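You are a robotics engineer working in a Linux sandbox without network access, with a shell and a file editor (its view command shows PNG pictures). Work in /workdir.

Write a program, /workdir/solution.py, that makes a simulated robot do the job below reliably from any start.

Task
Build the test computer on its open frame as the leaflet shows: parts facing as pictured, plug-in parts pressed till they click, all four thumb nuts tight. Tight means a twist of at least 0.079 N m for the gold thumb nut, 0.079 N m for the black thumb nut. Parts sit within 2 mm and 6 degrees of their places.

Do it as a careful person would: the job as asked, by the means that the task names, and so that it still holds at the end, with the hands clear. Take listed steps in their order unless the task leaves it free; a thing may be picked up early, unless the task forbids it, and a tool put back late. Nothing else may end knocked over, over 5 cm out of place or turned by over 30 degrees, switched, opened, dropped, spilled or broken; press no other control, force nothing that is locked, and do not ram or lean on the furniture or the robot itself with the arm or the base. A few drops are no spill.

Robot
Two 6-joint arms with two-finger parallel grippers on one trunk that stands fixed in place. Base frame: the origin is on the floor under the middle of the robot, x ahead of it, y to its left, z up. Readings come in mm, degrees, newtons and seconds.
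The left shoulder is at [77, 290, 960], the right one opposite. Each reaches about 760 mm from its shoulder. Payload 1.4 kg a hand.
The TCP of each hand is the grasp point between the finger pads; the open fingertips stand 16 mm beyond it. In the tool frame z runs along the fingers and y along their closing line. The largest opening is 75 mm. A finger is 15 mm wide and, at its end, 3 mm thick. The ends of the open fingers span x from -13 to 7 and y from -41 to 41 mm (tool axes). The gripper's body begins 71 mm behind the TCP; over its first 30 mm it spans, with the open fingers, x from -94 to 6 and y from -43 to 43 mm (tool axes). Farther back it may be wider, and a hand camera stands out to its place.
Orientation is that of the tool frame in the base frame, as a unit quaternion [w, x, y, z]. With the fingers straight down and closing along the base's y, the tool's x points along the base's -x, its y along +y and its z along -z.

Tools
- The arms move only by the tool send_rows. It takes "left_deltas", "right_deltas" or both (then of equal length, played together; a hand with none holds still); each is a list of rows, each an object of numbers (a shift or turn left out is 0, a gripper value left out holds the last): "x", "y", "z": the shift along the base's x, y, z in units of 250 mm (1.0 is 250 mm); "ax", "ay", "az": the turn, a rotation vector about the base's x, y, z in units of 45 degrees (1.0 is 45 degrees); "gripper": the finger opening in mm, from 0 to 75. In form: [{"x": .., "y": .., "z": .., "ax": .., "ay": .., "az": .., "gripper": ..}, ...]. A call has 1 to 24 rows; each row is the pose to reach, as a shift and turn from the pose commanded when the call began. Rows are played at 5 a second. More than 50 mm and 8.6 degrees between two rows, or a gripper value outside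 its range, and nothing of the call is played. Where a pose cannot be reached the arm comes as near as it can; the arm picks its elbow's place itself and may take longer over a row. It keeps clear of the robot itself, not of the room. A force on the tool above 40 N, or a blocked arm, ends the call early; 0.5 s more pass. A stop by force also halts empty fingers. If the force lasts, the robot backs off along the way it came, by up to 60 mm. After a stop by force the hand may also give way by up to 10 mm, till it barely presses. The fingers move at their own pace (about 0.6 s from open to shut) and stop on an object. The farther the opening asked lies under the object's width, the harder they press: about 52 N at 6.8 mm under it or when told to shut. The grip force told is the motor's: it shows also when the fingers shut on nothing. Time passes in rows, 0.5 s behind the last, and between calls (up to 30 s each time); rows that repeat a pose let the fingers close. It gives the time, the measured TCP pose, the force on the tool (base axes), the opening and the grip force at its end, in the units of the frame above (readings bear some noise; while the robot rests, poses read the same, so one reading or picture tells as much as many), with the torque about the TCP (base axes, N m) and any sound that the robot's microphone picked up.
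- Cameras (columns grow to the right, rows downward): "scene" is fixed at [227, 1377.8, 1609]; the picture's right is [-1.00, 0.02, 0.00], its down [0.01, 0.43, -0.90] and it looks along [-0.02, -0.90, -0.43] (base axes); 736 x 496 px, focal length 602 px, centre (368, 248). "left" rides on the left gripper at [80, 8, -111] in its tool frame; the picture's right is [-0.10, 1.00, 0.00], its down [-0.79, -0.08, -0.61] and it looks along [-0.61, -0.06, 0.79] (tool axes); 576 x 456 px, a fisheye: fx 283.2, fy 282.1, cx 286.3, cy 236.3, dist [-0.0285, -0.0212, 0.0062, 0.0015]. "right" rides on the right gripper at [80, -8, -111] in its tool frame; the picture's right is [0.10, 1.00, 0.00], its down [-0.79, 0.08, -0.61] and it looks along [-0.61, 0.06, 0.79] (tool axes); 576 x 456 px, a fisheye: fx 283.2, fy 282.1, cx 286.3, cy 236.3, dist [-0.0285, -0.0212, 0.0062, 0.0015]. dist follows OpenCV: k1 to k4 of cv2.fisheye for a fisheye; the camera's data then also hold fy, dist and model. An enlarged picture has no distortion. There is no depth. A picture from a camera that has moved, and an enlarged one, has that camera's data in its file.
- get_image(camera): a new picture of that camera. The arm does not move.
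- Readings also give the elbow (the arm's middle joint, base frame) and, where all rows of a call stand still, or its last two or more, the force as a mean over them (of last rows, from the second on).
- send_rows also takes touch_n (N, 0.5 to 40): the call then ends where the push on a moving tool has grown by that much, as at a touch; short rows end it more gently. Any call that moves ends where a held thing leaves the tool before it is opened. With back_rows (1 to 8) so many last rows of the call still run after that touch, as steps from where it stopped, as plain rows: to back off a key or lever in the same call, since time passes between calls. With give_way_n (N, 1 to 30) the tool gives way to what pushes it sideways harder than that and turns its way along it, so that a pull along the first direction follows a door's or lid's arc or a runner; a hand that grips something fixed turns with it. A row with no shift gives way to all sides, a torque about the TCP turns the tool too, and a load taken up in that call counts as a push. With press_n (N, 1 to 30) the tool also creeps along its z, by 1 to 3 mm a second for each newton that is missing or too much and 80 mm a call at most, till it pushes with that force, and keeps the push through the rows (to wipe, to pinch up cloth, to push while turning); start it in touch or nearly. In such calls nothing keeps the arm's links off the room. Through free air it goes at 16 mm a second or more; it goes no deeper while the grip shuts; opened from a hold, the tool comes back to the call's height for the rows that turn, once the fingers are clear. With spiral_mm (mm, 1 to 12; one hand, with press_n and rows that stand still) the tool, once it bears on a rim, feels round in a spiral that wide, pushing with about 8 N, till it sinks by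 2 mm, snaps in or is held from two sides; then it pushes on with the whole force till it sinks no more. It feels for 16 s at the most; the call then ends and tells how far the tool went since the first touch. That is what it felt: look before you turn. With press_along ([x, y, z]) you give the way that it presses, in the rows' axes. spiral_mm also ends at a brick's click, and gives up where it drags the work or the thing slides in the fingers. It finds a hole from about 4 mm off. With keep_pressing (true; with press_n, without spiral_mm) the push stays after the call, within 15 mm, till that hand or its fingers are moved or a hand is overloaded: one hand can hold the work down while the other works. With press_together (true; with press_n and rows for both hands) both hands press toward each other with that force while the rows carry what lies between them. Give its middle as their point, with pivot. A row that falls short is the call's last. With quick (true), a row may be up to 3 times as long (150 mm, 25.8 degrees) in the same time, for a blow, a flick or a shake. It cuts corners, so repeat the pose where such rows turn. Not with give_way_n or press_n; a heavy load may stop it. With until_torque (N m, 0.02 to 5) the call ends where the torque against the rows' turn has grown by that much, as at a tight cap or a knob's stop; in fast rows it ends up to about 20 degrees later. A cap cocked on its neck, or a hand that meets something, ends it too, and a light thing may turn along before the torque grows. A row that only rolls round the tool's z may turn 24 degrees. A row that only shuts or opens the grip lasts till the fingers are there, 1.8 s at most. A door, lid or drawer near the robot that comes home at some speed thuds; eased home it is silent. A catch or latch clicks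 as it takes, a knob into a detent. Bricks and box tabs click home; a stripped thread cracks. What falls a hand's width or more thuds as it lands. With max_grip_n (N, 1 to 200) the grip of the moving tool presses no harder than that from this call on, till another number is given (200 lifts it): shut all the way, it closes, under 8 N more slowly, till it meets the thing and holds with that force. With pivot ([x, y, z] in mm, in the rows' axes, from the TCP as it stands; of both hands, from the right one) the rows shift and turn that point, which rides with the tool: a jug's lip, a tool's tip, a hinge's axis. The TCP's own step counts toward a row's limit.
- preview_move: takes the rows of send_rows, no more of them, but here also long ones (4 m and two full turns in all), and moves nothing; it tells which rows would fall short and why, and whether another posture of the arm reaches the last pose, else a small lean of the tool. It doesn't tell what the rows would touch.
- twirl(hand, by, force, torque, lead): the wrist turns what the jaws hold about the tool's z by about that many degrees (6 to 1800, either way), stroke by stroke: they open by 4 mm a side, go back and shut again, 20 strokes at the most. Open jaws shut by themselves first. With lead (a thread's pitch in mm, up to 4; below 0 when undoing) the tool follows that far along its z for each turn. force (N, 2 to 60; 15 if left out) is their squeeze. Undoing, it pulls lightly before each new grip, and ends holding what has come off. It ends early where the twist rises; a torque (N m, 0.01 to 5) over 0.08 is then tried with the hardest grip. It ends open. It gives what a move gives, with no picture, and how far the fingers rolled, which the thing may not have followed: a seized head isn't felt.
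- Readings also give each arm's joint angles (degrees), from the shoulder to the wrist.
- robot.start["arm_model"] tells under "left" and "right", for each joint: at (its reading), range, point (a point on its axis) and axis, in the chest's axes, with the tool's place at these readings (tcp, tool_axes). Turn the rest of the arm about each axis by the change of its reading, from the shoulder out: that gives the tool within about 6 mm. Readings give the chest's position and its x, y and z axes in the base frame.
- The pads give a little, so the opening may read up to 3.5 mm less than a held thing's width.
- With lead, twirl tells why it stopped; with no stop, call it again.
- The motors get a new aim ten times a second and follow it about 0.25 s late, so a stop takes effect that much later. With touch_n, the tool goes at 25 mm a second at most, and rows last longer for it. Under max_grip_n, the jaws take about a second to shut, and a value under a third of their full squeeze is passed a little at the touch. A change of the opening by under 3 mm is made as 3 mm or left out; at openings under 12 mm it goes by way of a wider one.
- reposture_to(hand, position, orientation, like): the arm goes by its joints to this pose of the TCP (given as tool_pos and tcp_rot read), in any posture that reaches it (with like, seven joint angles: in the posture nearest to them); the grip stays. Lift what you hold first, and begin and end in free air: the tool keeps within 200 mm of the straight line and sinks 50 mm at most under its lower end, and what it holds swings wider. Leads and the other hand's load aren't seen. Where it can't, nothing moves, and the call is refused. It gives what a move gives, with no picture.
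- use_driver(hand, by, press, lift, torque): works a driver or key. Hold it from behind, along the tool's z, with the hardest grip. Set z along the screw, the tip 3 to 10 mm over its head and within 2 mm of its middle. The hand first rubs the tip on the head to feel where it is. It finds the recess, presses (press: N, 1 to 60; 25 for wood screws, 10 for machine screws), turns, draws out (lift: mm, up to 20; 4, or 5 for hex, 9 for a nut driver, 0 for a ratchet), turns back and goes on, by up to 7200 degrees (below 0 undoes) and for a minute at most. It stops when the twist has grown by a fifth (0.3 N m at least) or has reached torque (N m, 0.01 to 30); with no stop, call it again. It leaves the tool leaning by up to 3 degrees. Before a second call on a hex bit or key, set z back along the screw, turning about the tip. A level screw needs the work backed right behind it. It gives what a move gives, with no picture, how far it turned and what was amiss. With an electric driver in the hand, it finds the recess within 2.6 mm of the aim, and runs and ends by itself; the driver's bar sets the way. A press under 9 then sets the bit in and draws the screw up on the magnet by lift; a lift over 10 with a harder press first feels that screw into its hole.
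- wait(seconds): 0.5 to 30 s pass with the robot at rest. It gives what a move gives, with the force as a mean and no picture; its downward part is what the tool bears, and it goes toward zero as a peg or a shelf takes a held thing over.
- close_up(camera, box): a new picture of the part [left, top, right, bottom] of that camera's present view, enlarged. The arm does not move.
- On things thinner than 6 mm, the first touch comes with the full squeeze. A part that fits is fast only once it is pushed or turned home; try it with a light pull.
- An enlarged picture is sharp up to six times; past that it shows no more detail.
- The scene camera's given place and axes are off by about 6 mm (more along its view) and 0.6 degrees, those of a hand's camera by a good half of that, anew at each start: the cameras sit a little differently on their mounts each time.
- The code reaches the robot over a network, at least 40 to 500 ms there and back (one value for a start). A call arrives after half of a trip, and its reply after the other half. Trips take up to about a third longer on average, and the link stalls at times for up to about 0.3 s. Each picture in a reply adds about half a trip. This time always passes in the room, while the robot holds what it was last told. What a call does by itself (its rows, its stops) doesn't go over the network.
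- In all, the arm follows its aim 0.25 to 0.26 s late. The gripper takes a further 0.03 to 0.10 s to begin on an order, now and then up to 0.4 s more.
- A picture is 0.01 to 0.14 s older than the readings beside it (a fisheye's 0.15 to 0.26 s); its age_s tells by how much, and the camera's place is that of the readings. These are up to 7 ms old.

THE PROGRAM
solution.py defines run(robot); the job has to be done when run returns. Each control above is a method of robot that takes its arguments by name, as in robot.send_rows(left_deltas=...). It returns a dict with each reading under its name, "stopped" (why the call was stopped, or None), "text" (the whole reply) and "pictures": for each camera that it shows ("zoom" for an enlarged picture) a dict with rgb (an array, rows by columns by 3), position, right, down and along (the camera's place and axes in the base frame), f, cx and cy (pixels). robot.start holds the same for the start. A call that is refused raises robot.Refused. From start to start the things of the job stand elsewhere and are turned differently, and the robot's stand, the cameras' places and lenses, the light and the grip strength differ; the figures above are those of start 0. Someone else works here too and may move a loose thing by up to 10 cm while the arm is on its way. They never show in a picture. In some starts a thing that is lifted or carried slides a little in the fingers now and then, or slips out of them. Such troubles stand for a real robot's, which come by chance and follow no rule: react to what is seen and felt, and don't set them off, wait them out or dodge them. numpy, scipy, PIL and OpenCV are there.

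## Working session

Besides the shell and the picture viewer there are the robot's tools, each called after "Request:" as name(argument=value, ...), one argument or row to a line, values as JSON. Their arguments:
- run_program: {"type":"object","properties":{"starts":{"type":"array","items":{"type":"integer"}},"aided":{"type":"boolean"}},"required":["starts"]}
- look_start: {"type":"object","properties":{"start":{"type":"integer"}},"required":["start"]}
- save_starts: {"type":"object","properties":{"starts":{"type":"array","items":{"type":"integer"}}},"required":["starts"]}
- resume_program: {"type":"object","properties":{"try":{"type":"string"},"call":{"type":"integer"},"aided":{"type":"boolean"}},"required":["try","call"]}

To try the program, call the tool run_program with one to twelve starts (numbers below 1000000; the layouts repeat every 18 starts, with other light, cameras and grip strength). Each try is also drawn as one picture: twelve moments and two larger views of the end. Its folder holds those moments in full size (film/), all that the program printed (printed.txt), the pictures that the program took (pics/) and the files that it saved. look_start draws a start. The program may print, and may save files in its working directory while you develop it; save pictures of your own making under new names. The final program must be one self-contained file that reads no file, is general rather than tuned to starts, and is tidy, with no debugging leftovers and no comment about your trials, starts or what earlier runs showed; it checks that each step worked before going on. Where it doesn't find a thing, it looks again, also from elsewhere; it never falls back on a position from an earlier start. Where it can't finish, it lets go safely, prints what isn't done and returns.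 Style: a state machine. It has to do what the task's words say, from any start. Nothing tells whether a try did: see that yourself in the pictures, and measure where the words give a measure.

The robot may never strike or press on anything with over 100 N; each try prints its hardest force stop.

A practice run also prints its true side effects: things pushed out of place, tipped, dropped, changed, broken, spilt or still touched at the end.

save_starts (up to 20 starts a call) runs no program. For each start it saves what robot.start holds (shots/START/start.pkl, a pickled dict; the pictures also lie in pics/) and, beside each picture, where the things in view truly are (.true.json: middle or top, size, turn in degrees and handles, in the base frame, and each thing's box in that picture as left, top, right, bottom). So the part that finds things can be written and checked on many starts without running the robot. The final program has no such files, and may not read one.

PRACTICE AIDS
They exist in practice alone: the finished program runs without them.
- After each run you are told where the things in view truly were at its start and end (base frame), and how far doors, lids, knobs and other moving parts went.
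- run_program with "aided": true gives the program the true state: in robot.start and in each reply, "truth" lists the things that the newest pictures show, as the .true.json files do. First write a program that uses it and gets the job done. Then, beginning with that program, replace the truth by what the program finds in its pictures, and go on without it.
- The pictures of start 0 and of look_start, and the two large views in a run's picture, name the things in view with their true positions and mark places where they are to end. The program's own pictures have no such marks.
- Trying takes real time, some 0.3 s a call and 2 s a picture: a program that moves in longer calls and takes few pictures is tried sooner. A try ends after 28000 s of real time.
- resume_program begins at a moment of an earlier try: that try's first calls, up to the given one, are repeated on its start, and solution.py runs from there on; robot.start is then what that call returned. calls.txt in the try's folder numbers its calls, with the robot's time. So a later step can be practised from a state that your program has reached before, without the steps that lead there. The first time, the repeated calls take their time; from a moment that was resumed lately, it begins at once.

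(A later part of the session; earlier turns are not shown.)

```bash
cd /workdir; sed -n 330,660p src/i_skills.py
```

```text
    def tip_up(self, move, thing):
        """Pushes the flat fan against a tray's edge and rolls it up on end over that edge."""
        arm, wall, tips = move.arm, move.place, np.array([0.0, 0.0, TIP])
        tools, forces = tipping_path(move.grasp)
        self.make_way(arm)
        arm.grip(move.opening)
        self.go(arm, raised(wall @ shifted(tools[0], (-22, 0, 0)), 40.0))
        if not self.find_again(arm, thing):
            return
        outermost = apply(inverse(wall) @ thing.pose, thing.shape.corners)[:, 0].min()
        arm.approach(wall @ shifted(tools[0], (outermost + 76.0, 0, 0)), 25.0 * UP)
        tools, forces = wall @ tools, forces @ wall[:3, :3].T
        arm.haul(arm.line(arm.tool, tools[0]), 0.5 * forces[0], tips)
        arm.push(tools[0], forces[0], tips)
        trace("against", (inverse(tools[0]) @ arm.tool)[:3, 3], arm.force)
        arm.haul([arm.calibration.exact(tool) for tool in tools], forces, tips)
        trace("tipped", (inverse(tools[-1]) @ arm.tool)[:3, 3], arm.force)
        arm.push(arm.tool, np.zeros(3), tips)
        self.withdraw(arm, 45.0)
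        arm.grip(75)
        thing.put(wall @ pose((8.5, 0, 40), rz(0 if thing.pose[2, 0] > 0 else 180)), variances((3, 5, 2, 3, 5, 4), wall[:3, :3]))
        if not self.scene.look_at(arm, thing, least=0.47):
            thing.forget()

    def find_again(self, arm, thing):
        """Whether a thing on the bench still lies much as it did."""
        before = thing.pose
        if not self.scene.look_at(arm, thing, SETTLED, NUDGED, 0.38):
            thing.forget()
        return thing.local is not None and gap(before, thing.pose)[0] < 15

    def ease(self, arm):
        arm.push(arm.tool, -2.0 * UP, apply(arm.load.local, arm.load.shape.middle), 3)

    def withdraw(self, arm, height=40.0):
        arm.slide(raised(arm.tool, height), 8.0)

    # ---- fitting

    def place(self, seat):
        return self.scene.computer.pose @ seat.local

    def miss(self, thing, seat):
        """The largest sideways error at the lower corners of a part, and their least and greatest height."""
        feet = thing.shape.corners[thing.shape.corners[:, 2] < thing.shape.low[2] + 0.5]
        if thing.kind.repeats > 4:
            feet = feet.mean(0, keepdims=True)
        errors = apply(inverse(self.place(seat)) @ thing.pose, feet) - feet
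        return errors[np.hypot(errors[:, 0], errors[:, 1]).argmax(), :2], np.array([errors[:, 2].min(), errors[:, 2].max()])

    def sight_in(self, arm, thing, seat):
        """Measures a part and the computer in one picture, and again from the side if the other hand is watching."""
        scene, found, seen = self.scene, False, False
        for k, eye in enumerate([arm, self.other(arm)][:1 + self.other(arm).watching] + [arm]):
            if eye is arm and k and found and seen:
                break
            points = apply(thing.pose, thing.shape.corners)
            points = np.vstack([points[points[:, 2] < points[:, 2].min() + 70], self.place(seat)[:3, 3]])
            wide = eye is arm and (thing.shape.radius > 100 or k and not found)
            view = scene.picture(eye) if wide else scene.zoom(eye, points, 22.0 + 12.0 * (eye is arm and k > 0))
            found |= scene.measure(eye, view, scene.computer, STANDING, NUDGED)
            changes = (STANDING, TOPPLED) if thing.hand is None else (SLIDING if eye is arm else UNSURE, SLIPPED)
            seen |= scene.measure(eye, view, thing, *changes)
        if not found:
            scene.computer.forget()
            raise Trouble("the computer is not where it was")
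        return seen

    def call_witness(self, thing):
        """Has the idle hand come and watch a held part from the side."""
        arm = self.other(thing.hand)
        path = None if arm.watching else self.planner.vantage(arm, thing)
        trace("witness", path and path[-1])
        if path is not None:
            if arm.opening < 70:
                arm.grip(75)
            arm.follow(path)
            arm.watching = True

    def watch(self, arm, thing, seat):
        self.check_hold(arm)
        if not self.sight_in(arm, thing, seat):
            raise Trouble(f"the {thing.name} is not seen in the fingers")

    def hover(self, arm, thing, seat):
        """Brings a held part just over its socket."""
        for attempt in range(4):
            arm.approach(raised(self.place(seat), seat.rim + 2.8) @ inverse(thing.local), 10.0 * UP)
            if attempt == 0:
                self.watch(arm, thing, seat)
            across, heights = self.miss(thing, seat)
            trace("hover", across, heights.min(), heights.max(), arm.goal - arm.posture.q)
            if heights.min() > seat.rim + 14.0:
                raise Trouble(f"the {thing.name} is caught on its way down")
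            if norm(across) < 1.0 + 0.2 * attempt:
                return

    def lower(self, arm, thing, seat, height):
        """Aims a held part at a height over its place."""
        arm.slide(raised(self.place(seat), height) @ inverse(thing.local), 2.5)
        trace("lower", *self.miss(thing, seat), arm.force, arm.heard)

    def bear_down(self, arm, thing, seat, force):
        """Presses a held part straight down where it stands."""
        arm.push(arm.tool, -force * UP, apply(thing.local, (0, 0, thing.shape.low[2])))
        trace("bear", force, *self.miss(thing, seat), arm.force, arm.heard)

    def inside(self, thing, seat):
        across, heights = self.miss(thing, seat)
        if seat.rim < 3.0:
            return norm(across) < 1.2 and heights.max() < seat.rim + 0.3
        return norm(across) < 2.2 and heights.max() < seat.rim - min(2.0, 0.35 * seat.rim)

    def carry_to(self, arm, thing, seat):
        self.make_way(arm)
        self.go(arm, self.place(seat) @ pose((-seat.lee, 0, seat.rim + 16.0)) @ inverse(thing.local))
        self.check_hold(arm)
        if thing.width < 18 and thing.shape.radius > 25:
            self.call_witness(thing)
        self.watch(arm, thing, seat)

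    def feel_in(self, arm, thing, seat, radius):
        """Lowers a held part into its socket, feeling round for it if it lands on the rim."""
        self.hover(arm, thing, seat)
        self.lower(arm, thing, seat, seat.rim - 3.0)
        if not self.inside(thing, seat):
            self.bear_down(arm, thing, seat, 4.0)
        if not self.inside(thing, seat):
            foot = apply(thing.local, (0, 0, thing.shape.low[2]))
            arm.stir(raised(self.place(seat), seat.rim - 1.0) @ inverse(thing.local), radius, 4.0, foot)
            trace("stir", *self.miss(thing, seat), arm.force, arm.heard)

    def look_in_touch(self, arm, thing, seat):
        self.call_witness(thing)
        arm.calibration.wander(20.0)
        self.watch(arm, thing, seat)
        arm.calibration.wander(20.0)
        trace("in touch", *self.miss(thing, seat))

    def insert(self, arm, thing, seat, radius):
        """One try at setting a held part into its socket and pressing it home. Gives whether it is in."""
        self.feel_in(arm, thing, seat, radius)
        if not self.inside(thing, seat) and not arm.clicks:
            self.look_in_touch(arm, thing, seat)
        across, heights = self.miss(thing, seat)
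        if self.inside(thing, seat):
            self.lower(arm, thing, seat, seat.early - 1.5)
        elif not (seat.plugged and norm(across) < 1.3 and heights.max() < seat.rim - 0.5):
            return arm.clicks > 0
        limit = arm.strength(arm.posture.q, thing.local[:3, 3])
        for force in np.unique(np.minimum(seat.forces, limit)):
            if not arm.clicks:
                self.bear_down(arm, thing, seat, force)
        self.ease(arm)
        if heights.max() > seat.rim - 2.5 and seat.plugged and not (arm.clicks or seat.early):
            self.look_in_touch(arm, thing, seat)
            return self.inside(thing, seat)
        return True

    def fit(self, move, seat):
        """Sets a held part into its place, presses it till it clicks if it is to, and lets go of it."""
        arm, thing = move.arm, move.arm.load
        self.carry_to(arm, thing, seat)
        arm.clicks = 0
        if not any(self.insert(arm, thing, seat, radius) for radius in (1.5, 2.0, 2.0, 2.5, 3.0)):
            raise Trouble(f"the {thing.name} does not go into its place")
        seat.fast = seat.plugged and arm.clicks > 0
        self.let_go(arm, move.opening)
        self.expect(thing, seat)
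        self.withdraw(arm, self.headroom(thing, inverse(thing.pose) @ arm.tool))

    def expect(self, thing, seat):
        """Takes a part that has been let go of to be in its socket."""
        height = 0.3 * seat.rim * (seat.plugged and not seat.fast)
        thing.put_on(self.scene.computer, raised(seat.local, height), variances((0.4, 0.4, 1.0 + 0.5 * height, 1.0, 1.0, 0.7)))

    def press(self, thing, seat):
        """Sets a part that stands in its socket upright under the fingertips, and presses it until it clicks."""
        arm, touch, opening = self.planner.prod(thing, seat.presses)
        self.make_way(arm)
        self.go(arm, raised(thing.pose @ touch, 25.0))
        self.sight_in(arm, thing, seat)
        arm.grip(opening)
        upright, tips = self.place(seat) @ touch, apply(inverse(touch), thing.kind.crown)
        sway = apply(thing.pose - self.place(seat), thing.kind.crown)
        way = -unit(upright[:3, :3] @ touch[:3, :3].T @ thing.kind.crown)
        self.settle(arm, lambda: raised(shifted(upright, sway), 3.0), 8.0 * UP)
        arm.clicks = 0
        arm.slide(raised(shifted(upright, sway), -1.0), 2.5)
        limit = arm.strength(arm.posture.q, tips)
        with contextlib.suppress(Trouble):
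            arm.push(arm.tool, -5.0 * UP, tips)
            arm.haul(arm.line(arm.tool, raised(upright, (arm.tool - upright)[2, 3])), 5.0 * way, tips)
            for force in np.unique(np.minimum((14, 21, 27, 31, 35), limit)):
                if not arm.clicks:
                    arm.push(raised(upright, (arm.tool - upright)[2, 3]), force * way, tips)
                    trace("press", force, (arm.tool - upright)[:3, 3], turn_of(arm.tool @ inverse(upright)), arm.force, arm.heard)
            if not arm.clicks and seat.presses > 0:
                arm.push(arm.tool, min(46.0, 2.2 * limit) * way, tips, 2)
            elif not arm.clicks and limit < 30:
                arm.lean_on(way, tips)
        seat.fast |= arm.clicks > 0
        arm.push(arm.tool, np.zeros(3), tips, 3)
        self.expect(thing, seat)
        self.withdraw(arm, 25.0)
        return arm

    def settle(self, arm, target, back):
        """Comes to a pose again and again until the hand is close to it."""
        for attempt in range(4):
            arm.approach(target(), back)
            if norm((arm.tool - target())[:2, 3]) < 1.2 + 0.3 * attempt:
                return

    # ---- thumb nuts

    def orbit(self, arm, tool, middle, relief, elbow):
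        """How far a hand can go round a vertical axis from a pose: clockwise (below zero) and the other way."""
        angles = np.arange(-240, 241, 10)
        tools = np.array([turned_about(tool, middle, rz(angle)) for angle in angles])
        q = arm.calibration.roughly(tools)
        free = (leeway(q) > 3) & np.isfinite(self.planner.reach_costs(arm, tools, relief)) & (q[:, 2] > elbow)
        free &= (relief.room(tools, np.full(len(tools), 15.0)) >= 0) & (np.abs(q[:, 5] - q[24, 5]) < np.abs(angles) + 60)
        return angles[(angles <= 0) & ~free].max(initial=-250) + 10, angles[(angles >= 0) & ~free].min(initial=250) - 10

    def start_nut(self, arm, thing, seat):
        """Gets a held nut onto its stud and turns it until it holds against a light pull."""
        for radius in (1.5, 2.0, 2.0, 2.5, 3.0):
            self.feel_in(arm, thing, seat, radius)
            start, middle = arm.tool, thing.pose[:3, 3]
            angle = np.clip(self.orbit(arm, raised(start, 6.0), middle, self.scene.relief(), 25)[0], -120, -40)
            arm.spin(start, angle, 7.0, -4.0 * UP, middle)
            low = self.miss(thing, seat)[1].max()
            arm.push(arm.tool, 6.5 * UP, np.zeros(3))
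            high = self.miss(thing, seat)[1].max()
            trace("start nut", angle, low, high, arm.force, arm.opening)
            self.check_hold(arm)
            if high < low + 4.5:
                return
            self.withdraw(arm, 12.0)
            arm.spin(arm.tool, -angle, 12.0)
        raise Trouble(f"the {thing.name} does not catch its thread")

    def strokes(self, arm, thing, seat):
        """The worth of the handiest stroke round a nut's place, the hand's pose at its end and its angle."""
        middle, relief, options = self.place(seat)[:3, 3], self.scene.relief(thing), []
        way = middle - arm.chain.base
        for pitch, swing in itertools.product((0, 10, 20, 30, 40), (0, 45, -45)):
            axes = hand_axes(math.degrees(math.atan2(way[1], way[0])) + swing, pitch)
            tool = pose(middle + UP * (seat.early + 3.0 + 0.06 * pitch) - axes[:, 2] * (TIP - 3.0), axes)
            first, last = self.orbit(arm, tool, middle, relief, 38)
            options.append((last - first - 1.5 * pitch - 200 * (last - first < 40), turned_about(tool, middle, rz(first)), last - first))
        return max(options, key=lambda option: option[0])

    def fasten(self, move, seat):
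        """Starts a held nut on its stud and lets go of it."""
        arm, thing = move.arm, move.arm.load
        self.carry_to(arm, thing, seat)
        self.start_nut(arm, thing, seat)
        self.ease(arm)
        self.let_go(arm, 21.0)
        self.withdraw(arm, 18.0)

    def tighten(self, thing, seat):
        """Turns a started nut stroke by stroke until the wrist feels it tight, and once more in a short stroke."""
        def worth(option):
            return option[1] + 90 * (gap(option[0].tool, thing.pose)[0] < 60)

        thing.put_on(self.scene.computer, raised(seat.local, 3.0), variances((0.3, 0.3, 2.0, 0.5, 0.5, 1.0)))
        arm, _, end, angle = max(((arm, *self.strokes(arm, thing, seat)) for arm in self.arms), key=worth)
        trace("strokes", arm.side, end[2, 2], angle)
        if angle < 30:
            raise Trouble(f"no hand can go round the {thing.name}")
        end = self.stand_round(arm, thing, seat, end)
        middle = self.place(seat)[:3, 3]
        for _ in range(math.ceil(3400 / angle)):
            stroke, snug = min(angle, 70) if seat.snug else angle, seat.snug
            arm.spin(end, stroke, 22.0, middle=middle, opening=21.0)
            seat.snug = True
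            arm.spin(turned_about(end, middle, rz(stroke)), -stroke, 18.0, middle=middle, opening=0.0)
            lag, torque = arm.chain.mirror * (arm.posture.q[5] - arm.aim[5]), -arm.moment @ arm.tool[:3, 2]
            trace("stroke", lag, torque, arm.opening, (arm.tool - end)[:3, 3], arm.heard)
            if arm.opening < 10.0:
                raise Trouble(f"the fingers have slipped off the {thing.name}")
            seat.snug = lag > 1.15 or lag > 0.8 and torque > 0.1
            if snug and seat.snug:
                seat.fast = True
                arm.grip(21.0)
                self.expect(thing, seat)
                self.withdraw(arm, 25.0)
                return arm
        raise Trouble(f"the {thing.name} does not get tight")

    def stand_round(self, arm, thing, seat, tool):
        """Brings the open fingers round a nut on its stud."""
        local = inverse(self.place(seat)) @ tool
        if gap(arm.tool, thing.pose)[0] < 60 and not seat.snug:
            arm.follow([arm.calibration.exact(raised(tool, 18.0))])
        else:
            self.make_way(arm)
            self.go(arm, raised(tool, 30.0))
            if not self.sight_in(arm, thing, seat):
                seat.snug = False
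                thing.forget()
                raise Trouble(f"the {thing.name} has left its stud")
        tool = self.place(seat) @ local
        if abs(arm.opening - 21.0) > 3:
            arm.grip(21.0)
        arm.approach(raised(tool, 9.0), 9.0 * UP)
        arm.slide(tool, 3.0)
        return tool

    def inspect(self, arm, thing, seat):
        """Looks at a part that has been let go of. Gives its sideways error and its height over its place."""
        arm.grip(75)
        if not self.sight_in(arm, thing, seat):
            return np.inf, np.inf
        across, heights = self.miss(thing, seat)
        trace("inspect", across, heights.min(), heights.max())
        return norm(across), heights.max()

    def join(self, thing, seat):
        """Makes a fitted part one with the computer."""
        computer = self.scene.computer
        computer.shape = joined([(computer.shape, pose()), (thing.shape, seat.local)])
        computer.kind = Kind(computer.shape, GREEN, 0.0, rests=[pose()])
        self.scene.things.remove(thing)
        thing.local = None
```

```bash
cd /workdir; cat src/b_kin.py src/f_arm.py
```

```text
# ---------------------------------------------------------------- kinematics

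JOINT_LOW = np.array([-100.0, -88.0, 2.0, -88.0, 12.0, -118.0])
JOINT_HIGH = np.array([100.0, 118.0, 165.0, 88.0, 168.0, 118.0])
UPPER_ARM = 264.0
FOREARM = np.array([245.0, 0.0, 60.0])
WRIST_LINK = 74.0
WRIST_TO_TCP = np.array([44.0, 0.0, 166.3])
FLANGE = np.array([[0.0, 0.0, 1.0], [0.0, 1.0, 0.0], [-1.0, 0.0, 0.0]])


class Chain:
    """Forward and inverse kinematics of one arm."""

    def __init__(self, side):
        self.mirror = 1.0 if side == "left" else -1.0
        self.base = np.array([60.0, 300.0 * self.mirror, 960.0])

    def links(self, q):
        """Points and axes of the six joints, and the tool's pose."""
        m = self.mirror
        swing = rz(-m * q[0])
        shoulder = self.base + swing[:, 0] * 20.0
        elbow = shoulder + swing @ ry(q[1])[:, 2] * UPPER_ARM
        knuckle = elbow + swing @ ry(q[1] + q[2] - 90) @ FOREARM
        link = swing @ ry(q[1] + q[2] + q[3] - 90)
        wrist = knuckle + link[:, 0] * WRIST_LINK
        axes = link @ rz(m * (q[4] - 90)) @ rx(-m * q[5]) @ FLANGE
        points = np.array([self.base, shoulder, elbow, knuckle, wrist, wrist])
        side = swing[:, 1]
        hinges = np.array([-m * UP, side, side, side, m * link[:, 2], -m * axes[:, 2]])
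        return points, hinges, pose(wrist + axes @ WRIST_TO_TCP, axes)

    def tool(self, q):
        return self.links(q)[2]

    def jacobian(self, q):
        """Shift (mm) and turn (degrees) of the tool for one degree at each joint."""
        points, hinges, tool = self.links(q)
        return np.vstack([np.radians(np.cross(hinges, tool[:3, 3] - points)).T, hinges.T])

    def joints(self, tools):
        """Joint angles for one or many tool poses, with the elbow up. Too far a pose gives an overstretched elbow."""
        m = self.mirror
        axes = tools[..., :3, :3]
        wrist = tools[..., :3, 3] - axes @ WRIST_TO_TCP - self.base
        azimuth = np.arctan2(wrist[..., 1], wrist[..., 0])
        cos, sin = np.cos(azimuth)[..., None], np.sin(azimuth)[..., None]
        rows = axes @ FLANGE.T
        forward, side = cos * rows[..., 0, :] + sin * rows[..., 1, :], cos * rows[..., 1, :] - sin * rows[..., 0, :]
        pitch = np.arctan2(-rows[..., 2, 0], forward[..., 0])
        bend = np.arcsin(np.clip(side[..., 0], -1, 1))
        roll = np.arctan2(-side[..., 2], side[..., 1])
        ahead = np.hypot(wrist[..., 0], wrist[..., 1]) - 20.0 - WRIST_LINK * np.cos(pitch)
        above = wrist[..., 2] + WRIST_LINK * np.sin(pitch)
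        reach, fore = np.hypot(ahead, above), math.hypot(FOREARM[0], FOREARM[2])
        inner = np.arccos(np.clip((UPPER_ARM ** 2 + reach ** 2 - fore ** 2) / (2 * UPPER_ARM * reach), -1, 1))
        crook = np.arccos(np.clip((reach ** 2 - UPPER_ARM ** 2 - fore ** 2) / (2 * UPPER_ARM * fore), -1, 1))
        second = np.arctan2(ahead, above) - inner
        third = crook + math.atan2(FOREARM[2], FOREARM[0]) - np.maximum(reach / (UPPER_ARM + fore) - 1, 0)
        fourth = wrap(pitch + np.pi / 2 - second - third, 2 * np.pi)
        return np.degrees(np.stack([-m * azimuth, second, third, fourth, np.pi / 2 + m * bend, -m * roll], -1))

    def motors(self, tools, q):
        """The middles of the housings that stand out round the wrist, for one or many tool poses and their joint angles."""
        azimuth, pitch = np.radians(-self.mirror * q[..., 0]), np.radians(q[..., 1:4].sum(-1) - 90)
        level = np.stack([np.cos(azimuth), np.sin(azimuth), 0 * azimuth], -1)
        cos, sin = np.cos(pitch)[..., None], np.sin(pitch)[..., None]
        along, outward = cos * level - sin * UP, sin * level + cos * UP
        wrist = tools[..., :3, 3] - tools[..., :3, :3] @ WRIST_TO_TCP
        return np.stack([wrist + 52.0 * outward, wrist + 88.0 * outward, wrist - WRIST_LINK * along], -2)


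def leeway(q):
    """Degrees left before a joint ends or the elbow is stretched; negative where out of reach."""
    return np.minimum(np.minimum(q - JOINT_LOW, JOINT_HIGH - q).min(-1), (q[..., 2] - 19.0) / 2)


# ---------------------------------------------------------------------- arms

class Trouble(Exception):
    """A step did not go as it should."""


class Arm:
    """One arm. Poses given to it are true ones: it allows for calibration, friction, load and soft joints."""

    STIFFNESS = np.array([80.0, 80.0, 80.0, 10.0, 10.0, 10.0]) * 1000 * np.pi / 180
    LAG = np.array([0.25, 0.75, 0.6, 0.55, 0.45, 0.33])
    RUN_UP = np.array([0.35, 0.8, 0.8, 0.8, 0.7, 0.7])
    PACE = np.array([0.2, 0.12, 0.12, 0.16, 0.2, 1.0])

    def __init__(self, robot, side, belief):
        self.robot, self.side, self.chain = robot, side, Chain(side)
        self.posture, self.clicks = Posture(np.zeros(6), np.zeros(6)), 0
        self.note(robot.start)
        self.aim = self.posture.q.copy()
        self.lens = View(robot.start["pictures"][side])
        self.calibration = Calibration(self.chain, inverse(self.chain.tool(self.aim)) @ self.lens.read, belief)
        self.leads = np.array([-self.LAG, self.LAG])
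        self.resting = self.chain.joints(pose((350, 430 * self.chain.mirror, 1000), hand_axes(10 * self.chain.mirror, 8)))
        self.goal, self.load, self.gain, self.oriented, self.watching = self.aim.copy(), None, np.ones(3), False, False

    @property
    def tool(self):
        return self.calibration.tool(self.posture)

    @property
    def eye(self):
        return self.calibration.eye(self.posture)

    def note(self, reply):
        w, x, y, z = reply[self.side + "_tcp_rot"]
        self.posture.q = self.chain.joints(pose(reply[self.side + "_tool_pos"], Rotation.from_quat((x, y, z, w)).as_matrix()))
        self.opening, self.force = reply[self.side + "_gripper_width"], np.array(reply[self.side + "_ft_force"])
        self.moment = np.array(reply[self.side + "_moment"])
        self.reply, self.heard = reply, " ".join(line for line in reply["text"].splitlines() if line.startswith("heard"))
        self.clicks += "click" in self.heard or "snap" in self.heard

    def picture(self, box=None):
        if box is None:
            picture = self.robot.get_image(camera=self.side)["pictures"][self.side]
        else:
            picture = self.robot.close_up(camera=self.side, box=[float(edge) for edge in box])["pictures"]["zoom"]
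        view = View(picture, gain=self.gain)
        self.posture.q = self.chain.joints(view.read @ inverse(self.calibration.mount))
        self.calibration.wander(1.0)
        view.eye = self.eye
        return view

    def yielding(self, q, force, point):
        """Degrees that the joints give way to a force at a point in the tool frame."""
        points, hinges, tool = self.chain.links(q)
        return (np.cross(apply(tool, point) - points, force) * hinges).sum(1) / self.STIFFNESS

    def command(self, q, way):
        """The joint command under which the arm stops at q when it comes from a given side."""
        aim = q + self.leads.mean(0) + way * (self.leads[1] - self.leads[0]) / 2
        if self.load is not None:
            aim = aim + self.yielding(q, UP * self.load.kind.weight, apply(self.load.local, self.load.kind.centre))
        return aim

    def play(self, aims, opening=None, **options):
        """Sends joint commands as rows."""
        aims = [np.clip(aim, np.maximum(JOINT_LOW, (-180, -180, 16, -180, -180, -180)) + 0.1, JOINT_HIGH - 0.1) for aim in aims]
        longest = np.array([46.0, 8.2]) * (3 if options.get("quick") else 1)
        tools = [self.chain.tool(aim) for aim in (self.aim, *aims)]
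        counts = [math.floor((gap(a, b) / longest).max()) + 1 for a, b in zip(tools, tools[1:])]
        aims = [aim for a, b, count in zip([self.aim, *aims], aims, counts) for aim in np.linspace(a, b, count + 1)[1:]]
        while aims:
            part, aims, start = aims[:24], aims[24:], self.chain.tool(self.aim)
            steps = [np.r_[(tool[:3, 3] - start[:3, 3]) / 250, turn_of(tool[:3, :3] @ start[:3, :3].T) / 45]
                     for tool in map(self.chain.tool, part)]
            rows = [dict(zip(("x", "y", "z", "ax", "ay", "az"), map(float, step))) for step in steps]
            if opening is not None:
                rows[0]["gripper"] = opening
            self.note(self.robot.send_rows(**{self.side + "_deltas": rows}, **options))
            self.calibration.wander(np.abs(part[-1] - self.aim).max())
            for aim in part:
                self.posture.trend = np.clip(self.posture.trend + (aim - self.aim) / self.LAG, -1, 1)
                self.aim = aim
            if self.reply["stopped"] or "out of reach" in self.reply["text"]:
                reason = self.reply["stopped"] or "out of reach"
                self.relax()
                raise Trouble(f"the {self.side} arm was stopped: {reason}")

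    def relax(self):
        """Makes the present pose the commanded one."""
        self.aim, self.goal = self.posture.q.copy(), self.posture.q.copy()
        tool = self.chain.tool(self.aim)
        x, y, z, w = Rotation.from_matrix(tool[:3, :3]).as_quat()
        self.note(self.robot.reposture_to(hand=self.side, position=tool[:3, 3].tolist(), orientation=[w, x, y, z]))

    def timed(self, aims, speed):
        """Rows along a string of commands that start and end gently. speed: millimetres a row at the most."""
        aims = np.array([self.aim, *aims])
        shares = np.linspace(0, 1, 9)[1:, None]
        fine = np.vstack([aims[:1], *(a + shares * (b - a) for a, b in zip(aims, aims[1:]))])
        tools = [self.chain.tool(q) for q in fine]
        steps = np.c_[[gap(a, b) for a, b in zip(tools, tools[1:])], np.abs(np.diff(fine, axis=0))]
        limits = np.r_[speed, min(7.5, speed / 3), np.maximum(speed * self.PACE, 1.5)]
        clock = np.cumsum(np.r_[0.0, (steps / limits).max(1) + 1e-9])
        count = math.ceil(clock[-1]) + 2
        pace = np.minimum(np.minimum(np.arange(1, count + 1), np.arange(count, 0, -1)), 3.0)
        pace = np.full(count, 1.0) if count < 5 else pace
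        while clock[-1] * pace.max() / pace.sum() > 1.0:
            pace = np.insert(pace, len(pace) // 2, pace.max())
        moments = np.cumsum(pace) / pace.sum() * clock[-1]
        rows = np.stack([np.interp(moments, clock, joint) for joint in fine.T], 1)
        return [*rows, rows[-1]]

    def commands(self, path):
        """Commands for a string of joint positions, each leading in the direction in which the joint moves."""
        aims, way, last = [], self.posture.trend, self.goal
        for q in path:
            way = np.clip(way + (q - last) / 0.1, -1, 1)
            aims.append(self.command(q, way))
            last = q
        return aims

    def follow(self, path, speed=40.0):
        rows = self.timed(self.commands(path), speed)
        self.play(rows + rows[-1:] * 2 * (speed > 20))
        self.goal = path[-1]

    def line(self, start, end):
        """Joint positions along the straight way between two poses."""
        count = math.ceil(max(gap(start, end)) / 8) + 1
        path = [self.calibration.exact(blend(start, end, share)) for share in np.linspace(0, 1, count + 1)[1:]]
        return [within_range(q) for q in path]

    def slide(self, tool, speed=12.0):
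        self.follow(self.line(self.tool, tool), speed)

    def approach(self, tool, back):
        """Comes to a pose from a little way back, with every joint running up from a known side."""
        start = within_range(self.calibration.exact(shifted(tool, back)))
        step = self.calibration.exact(tool) - start
        way = np.where(np.abs(step) > 0.15, np.sign(step), (1, 1, 1, 1, 1, self.chain.mirror))
        q = self.calibration.exact(tool, way)
        behind = q - way * np.maximum(np.abs(step), self.RUN_UP)
        first, second, last = self.command(behind, -way), self.command(behind, way), self.command(q, way)
        count = max(4, math.ceil(norm(back) / 6))
        rows = self.timed([first], 15.0) + [second + (last - second) * share for share in np.linspace(0, 1, count + 1)]
        self.play([*rows, last])
        self.goal = q
        if (self.tool - tool)[:3, 3] @ unit(back) < 2.5:
            self.learn_leads(q, (way > 0).astype(int))

    def learn_leads(self, q, side):
        effect = self.chain.jacobian(q) * np.repeat((1.0, 2.5), 3)[:, None]
        miss = np.clip(np.linalg.solve(effect.T @ effect + 0.8 * np.eye(6), effect.T @ effect @ (q - self.posture.q)), -1, 1)
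        self.leads[side, np.arange(6)] += 0.5 * miss
        self.leads[1 - side, np.arange(6)] += 0.2 * miss
        self.leads = np.clip(self.leads, [-2.4 * self.LAG, 0 * self.LAG], [0 * self.LAG, 2.4 * self.LAG])

    def strength(self, q, point):
        """The hardest downward push at a point in the tool frame that the soft joints allow."""
        far, wide = gap(self.chain.tool(q), self.chain.tool(q + self.yielding(q, -20.0 * UP, point)))
        return 20.0 * min(112.0 / far, 18.5 / wide)

    def push(self, tool, force, point, rows=5):
        """Aims at a pose and leans toward it with a force that acts at a point in the tool frame."""
        q = self.calibration.exact(tool)
        aim = self.command(q, np.zeros(6)) + self.yielding(q, force, point)
        far, wide = gap(self.chain.tool(self.aim), self.chain.tool(aim))
        rows = max(rows, math.ceil(max(far / 30, wide / 5)))
        self.play([self.aim + (aim - self.aim) * share for share in (*np.linspace(0, 1, rows + 1)[1:], 1.0)])
        self.goal = self.posture.q.copy()

    def lean_on(self, way, point):
        """Carries a push on to the hardest that the robot's own pressing gives, and lets it off."""
        q = self.posture.q
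        creep = apply(self.chain.tool(q + self.yielding(q, way, point)) - self.chain.tool(q), point)
        self.play([self.aim] * 10, press_n=min(34.0 * unit(creep) @ way, 30.0), press_along=unit(creep).tolist())
        trace("leant", self.force, self.heard)
        self.relax()

    def haul(self, path, force, point):
        """Moves along joint positions against a force."""
        forces = np.broadcast_to(force, (len(path), 3))
        aims = [aim + self.yielding(q, load, point) for aim, q, load in zip(self.commands(path), path, forces)]
        self.play(self.timed(aims, 6.0))
        self.goal = self.posture.q.copy()

    def stir(self, tool, radius, force, point):
        """Presses down at a pose while going round it in ever smaller circles."""
        angles = np.radians(np.arange(0, 22 * 50, 50))
        ways = np.c_[np.cos(angles), np.sin(angles), 0 * angles]
        sizes = np.linspace(1.0, 0.25, len(ways))
        path = [self.calibration.exact(shifted(tool, radius * size * way)) for size, way in zip(sizes, ways)]
        forces = [force * (0.25 * size * np.cross(UP, way) - UP) for size, way in zip(sizes, ways)]
        aims = [aim + self.yielding(q, load, point) for aim, q, load in zip(self.commands(path), path, forces)]
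        q = self.calibration.exact(tool)
        self.play([*aims, *[self.command(q, np.zeros(6)) + self.yielding(q, -force * UP, point)] * 2])
        self.goal = self.posture.q.copy()

    def spin(self, tool, angle, step, force=np.zeros(3), middle=None, opening=None):
        """Turns the hand from a pose about a vertical axis, by so many degrees a row, after setting the fingers."""
        count, middle = math.ceil(abs(angle) / step), tool[:3, 3] if middle is None else middle
        shares = np.r_[0.5, np.arange(1.5, count + 1), count + 1] / (count + 1)
        path = [self.calibration.exact(turned_about(tool, middle, rz(angle * share))) for share in shares]
        aims = [aim + self.yielding(q, force, np.zeros(3)) for aim, q in zip(self.commands(path), path)]
        self.play([self.aim] * (opening is not None) + [*aims, aims[-1]], opening, quick=step > 7)
        self.goal = path[-1]

    def grip(self, opening):
        self.note(self.robot.send_rows(**{self.side + "_deltas": [{"gripper": float(np.clip(opening, 0, 75))}] * 2}))


def within_range(q):
    """The nearest joint position that the arm can take. An overstretched one is drawn in without turning the hand."""
    short = max(21.0 - q[2], 0.0)
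    back = min(short, 7.2) / 2
    return np.clip(q + (0, -back, short, back - short, 0, 0), JOINT_LOW, JOINT_HIGH)
```

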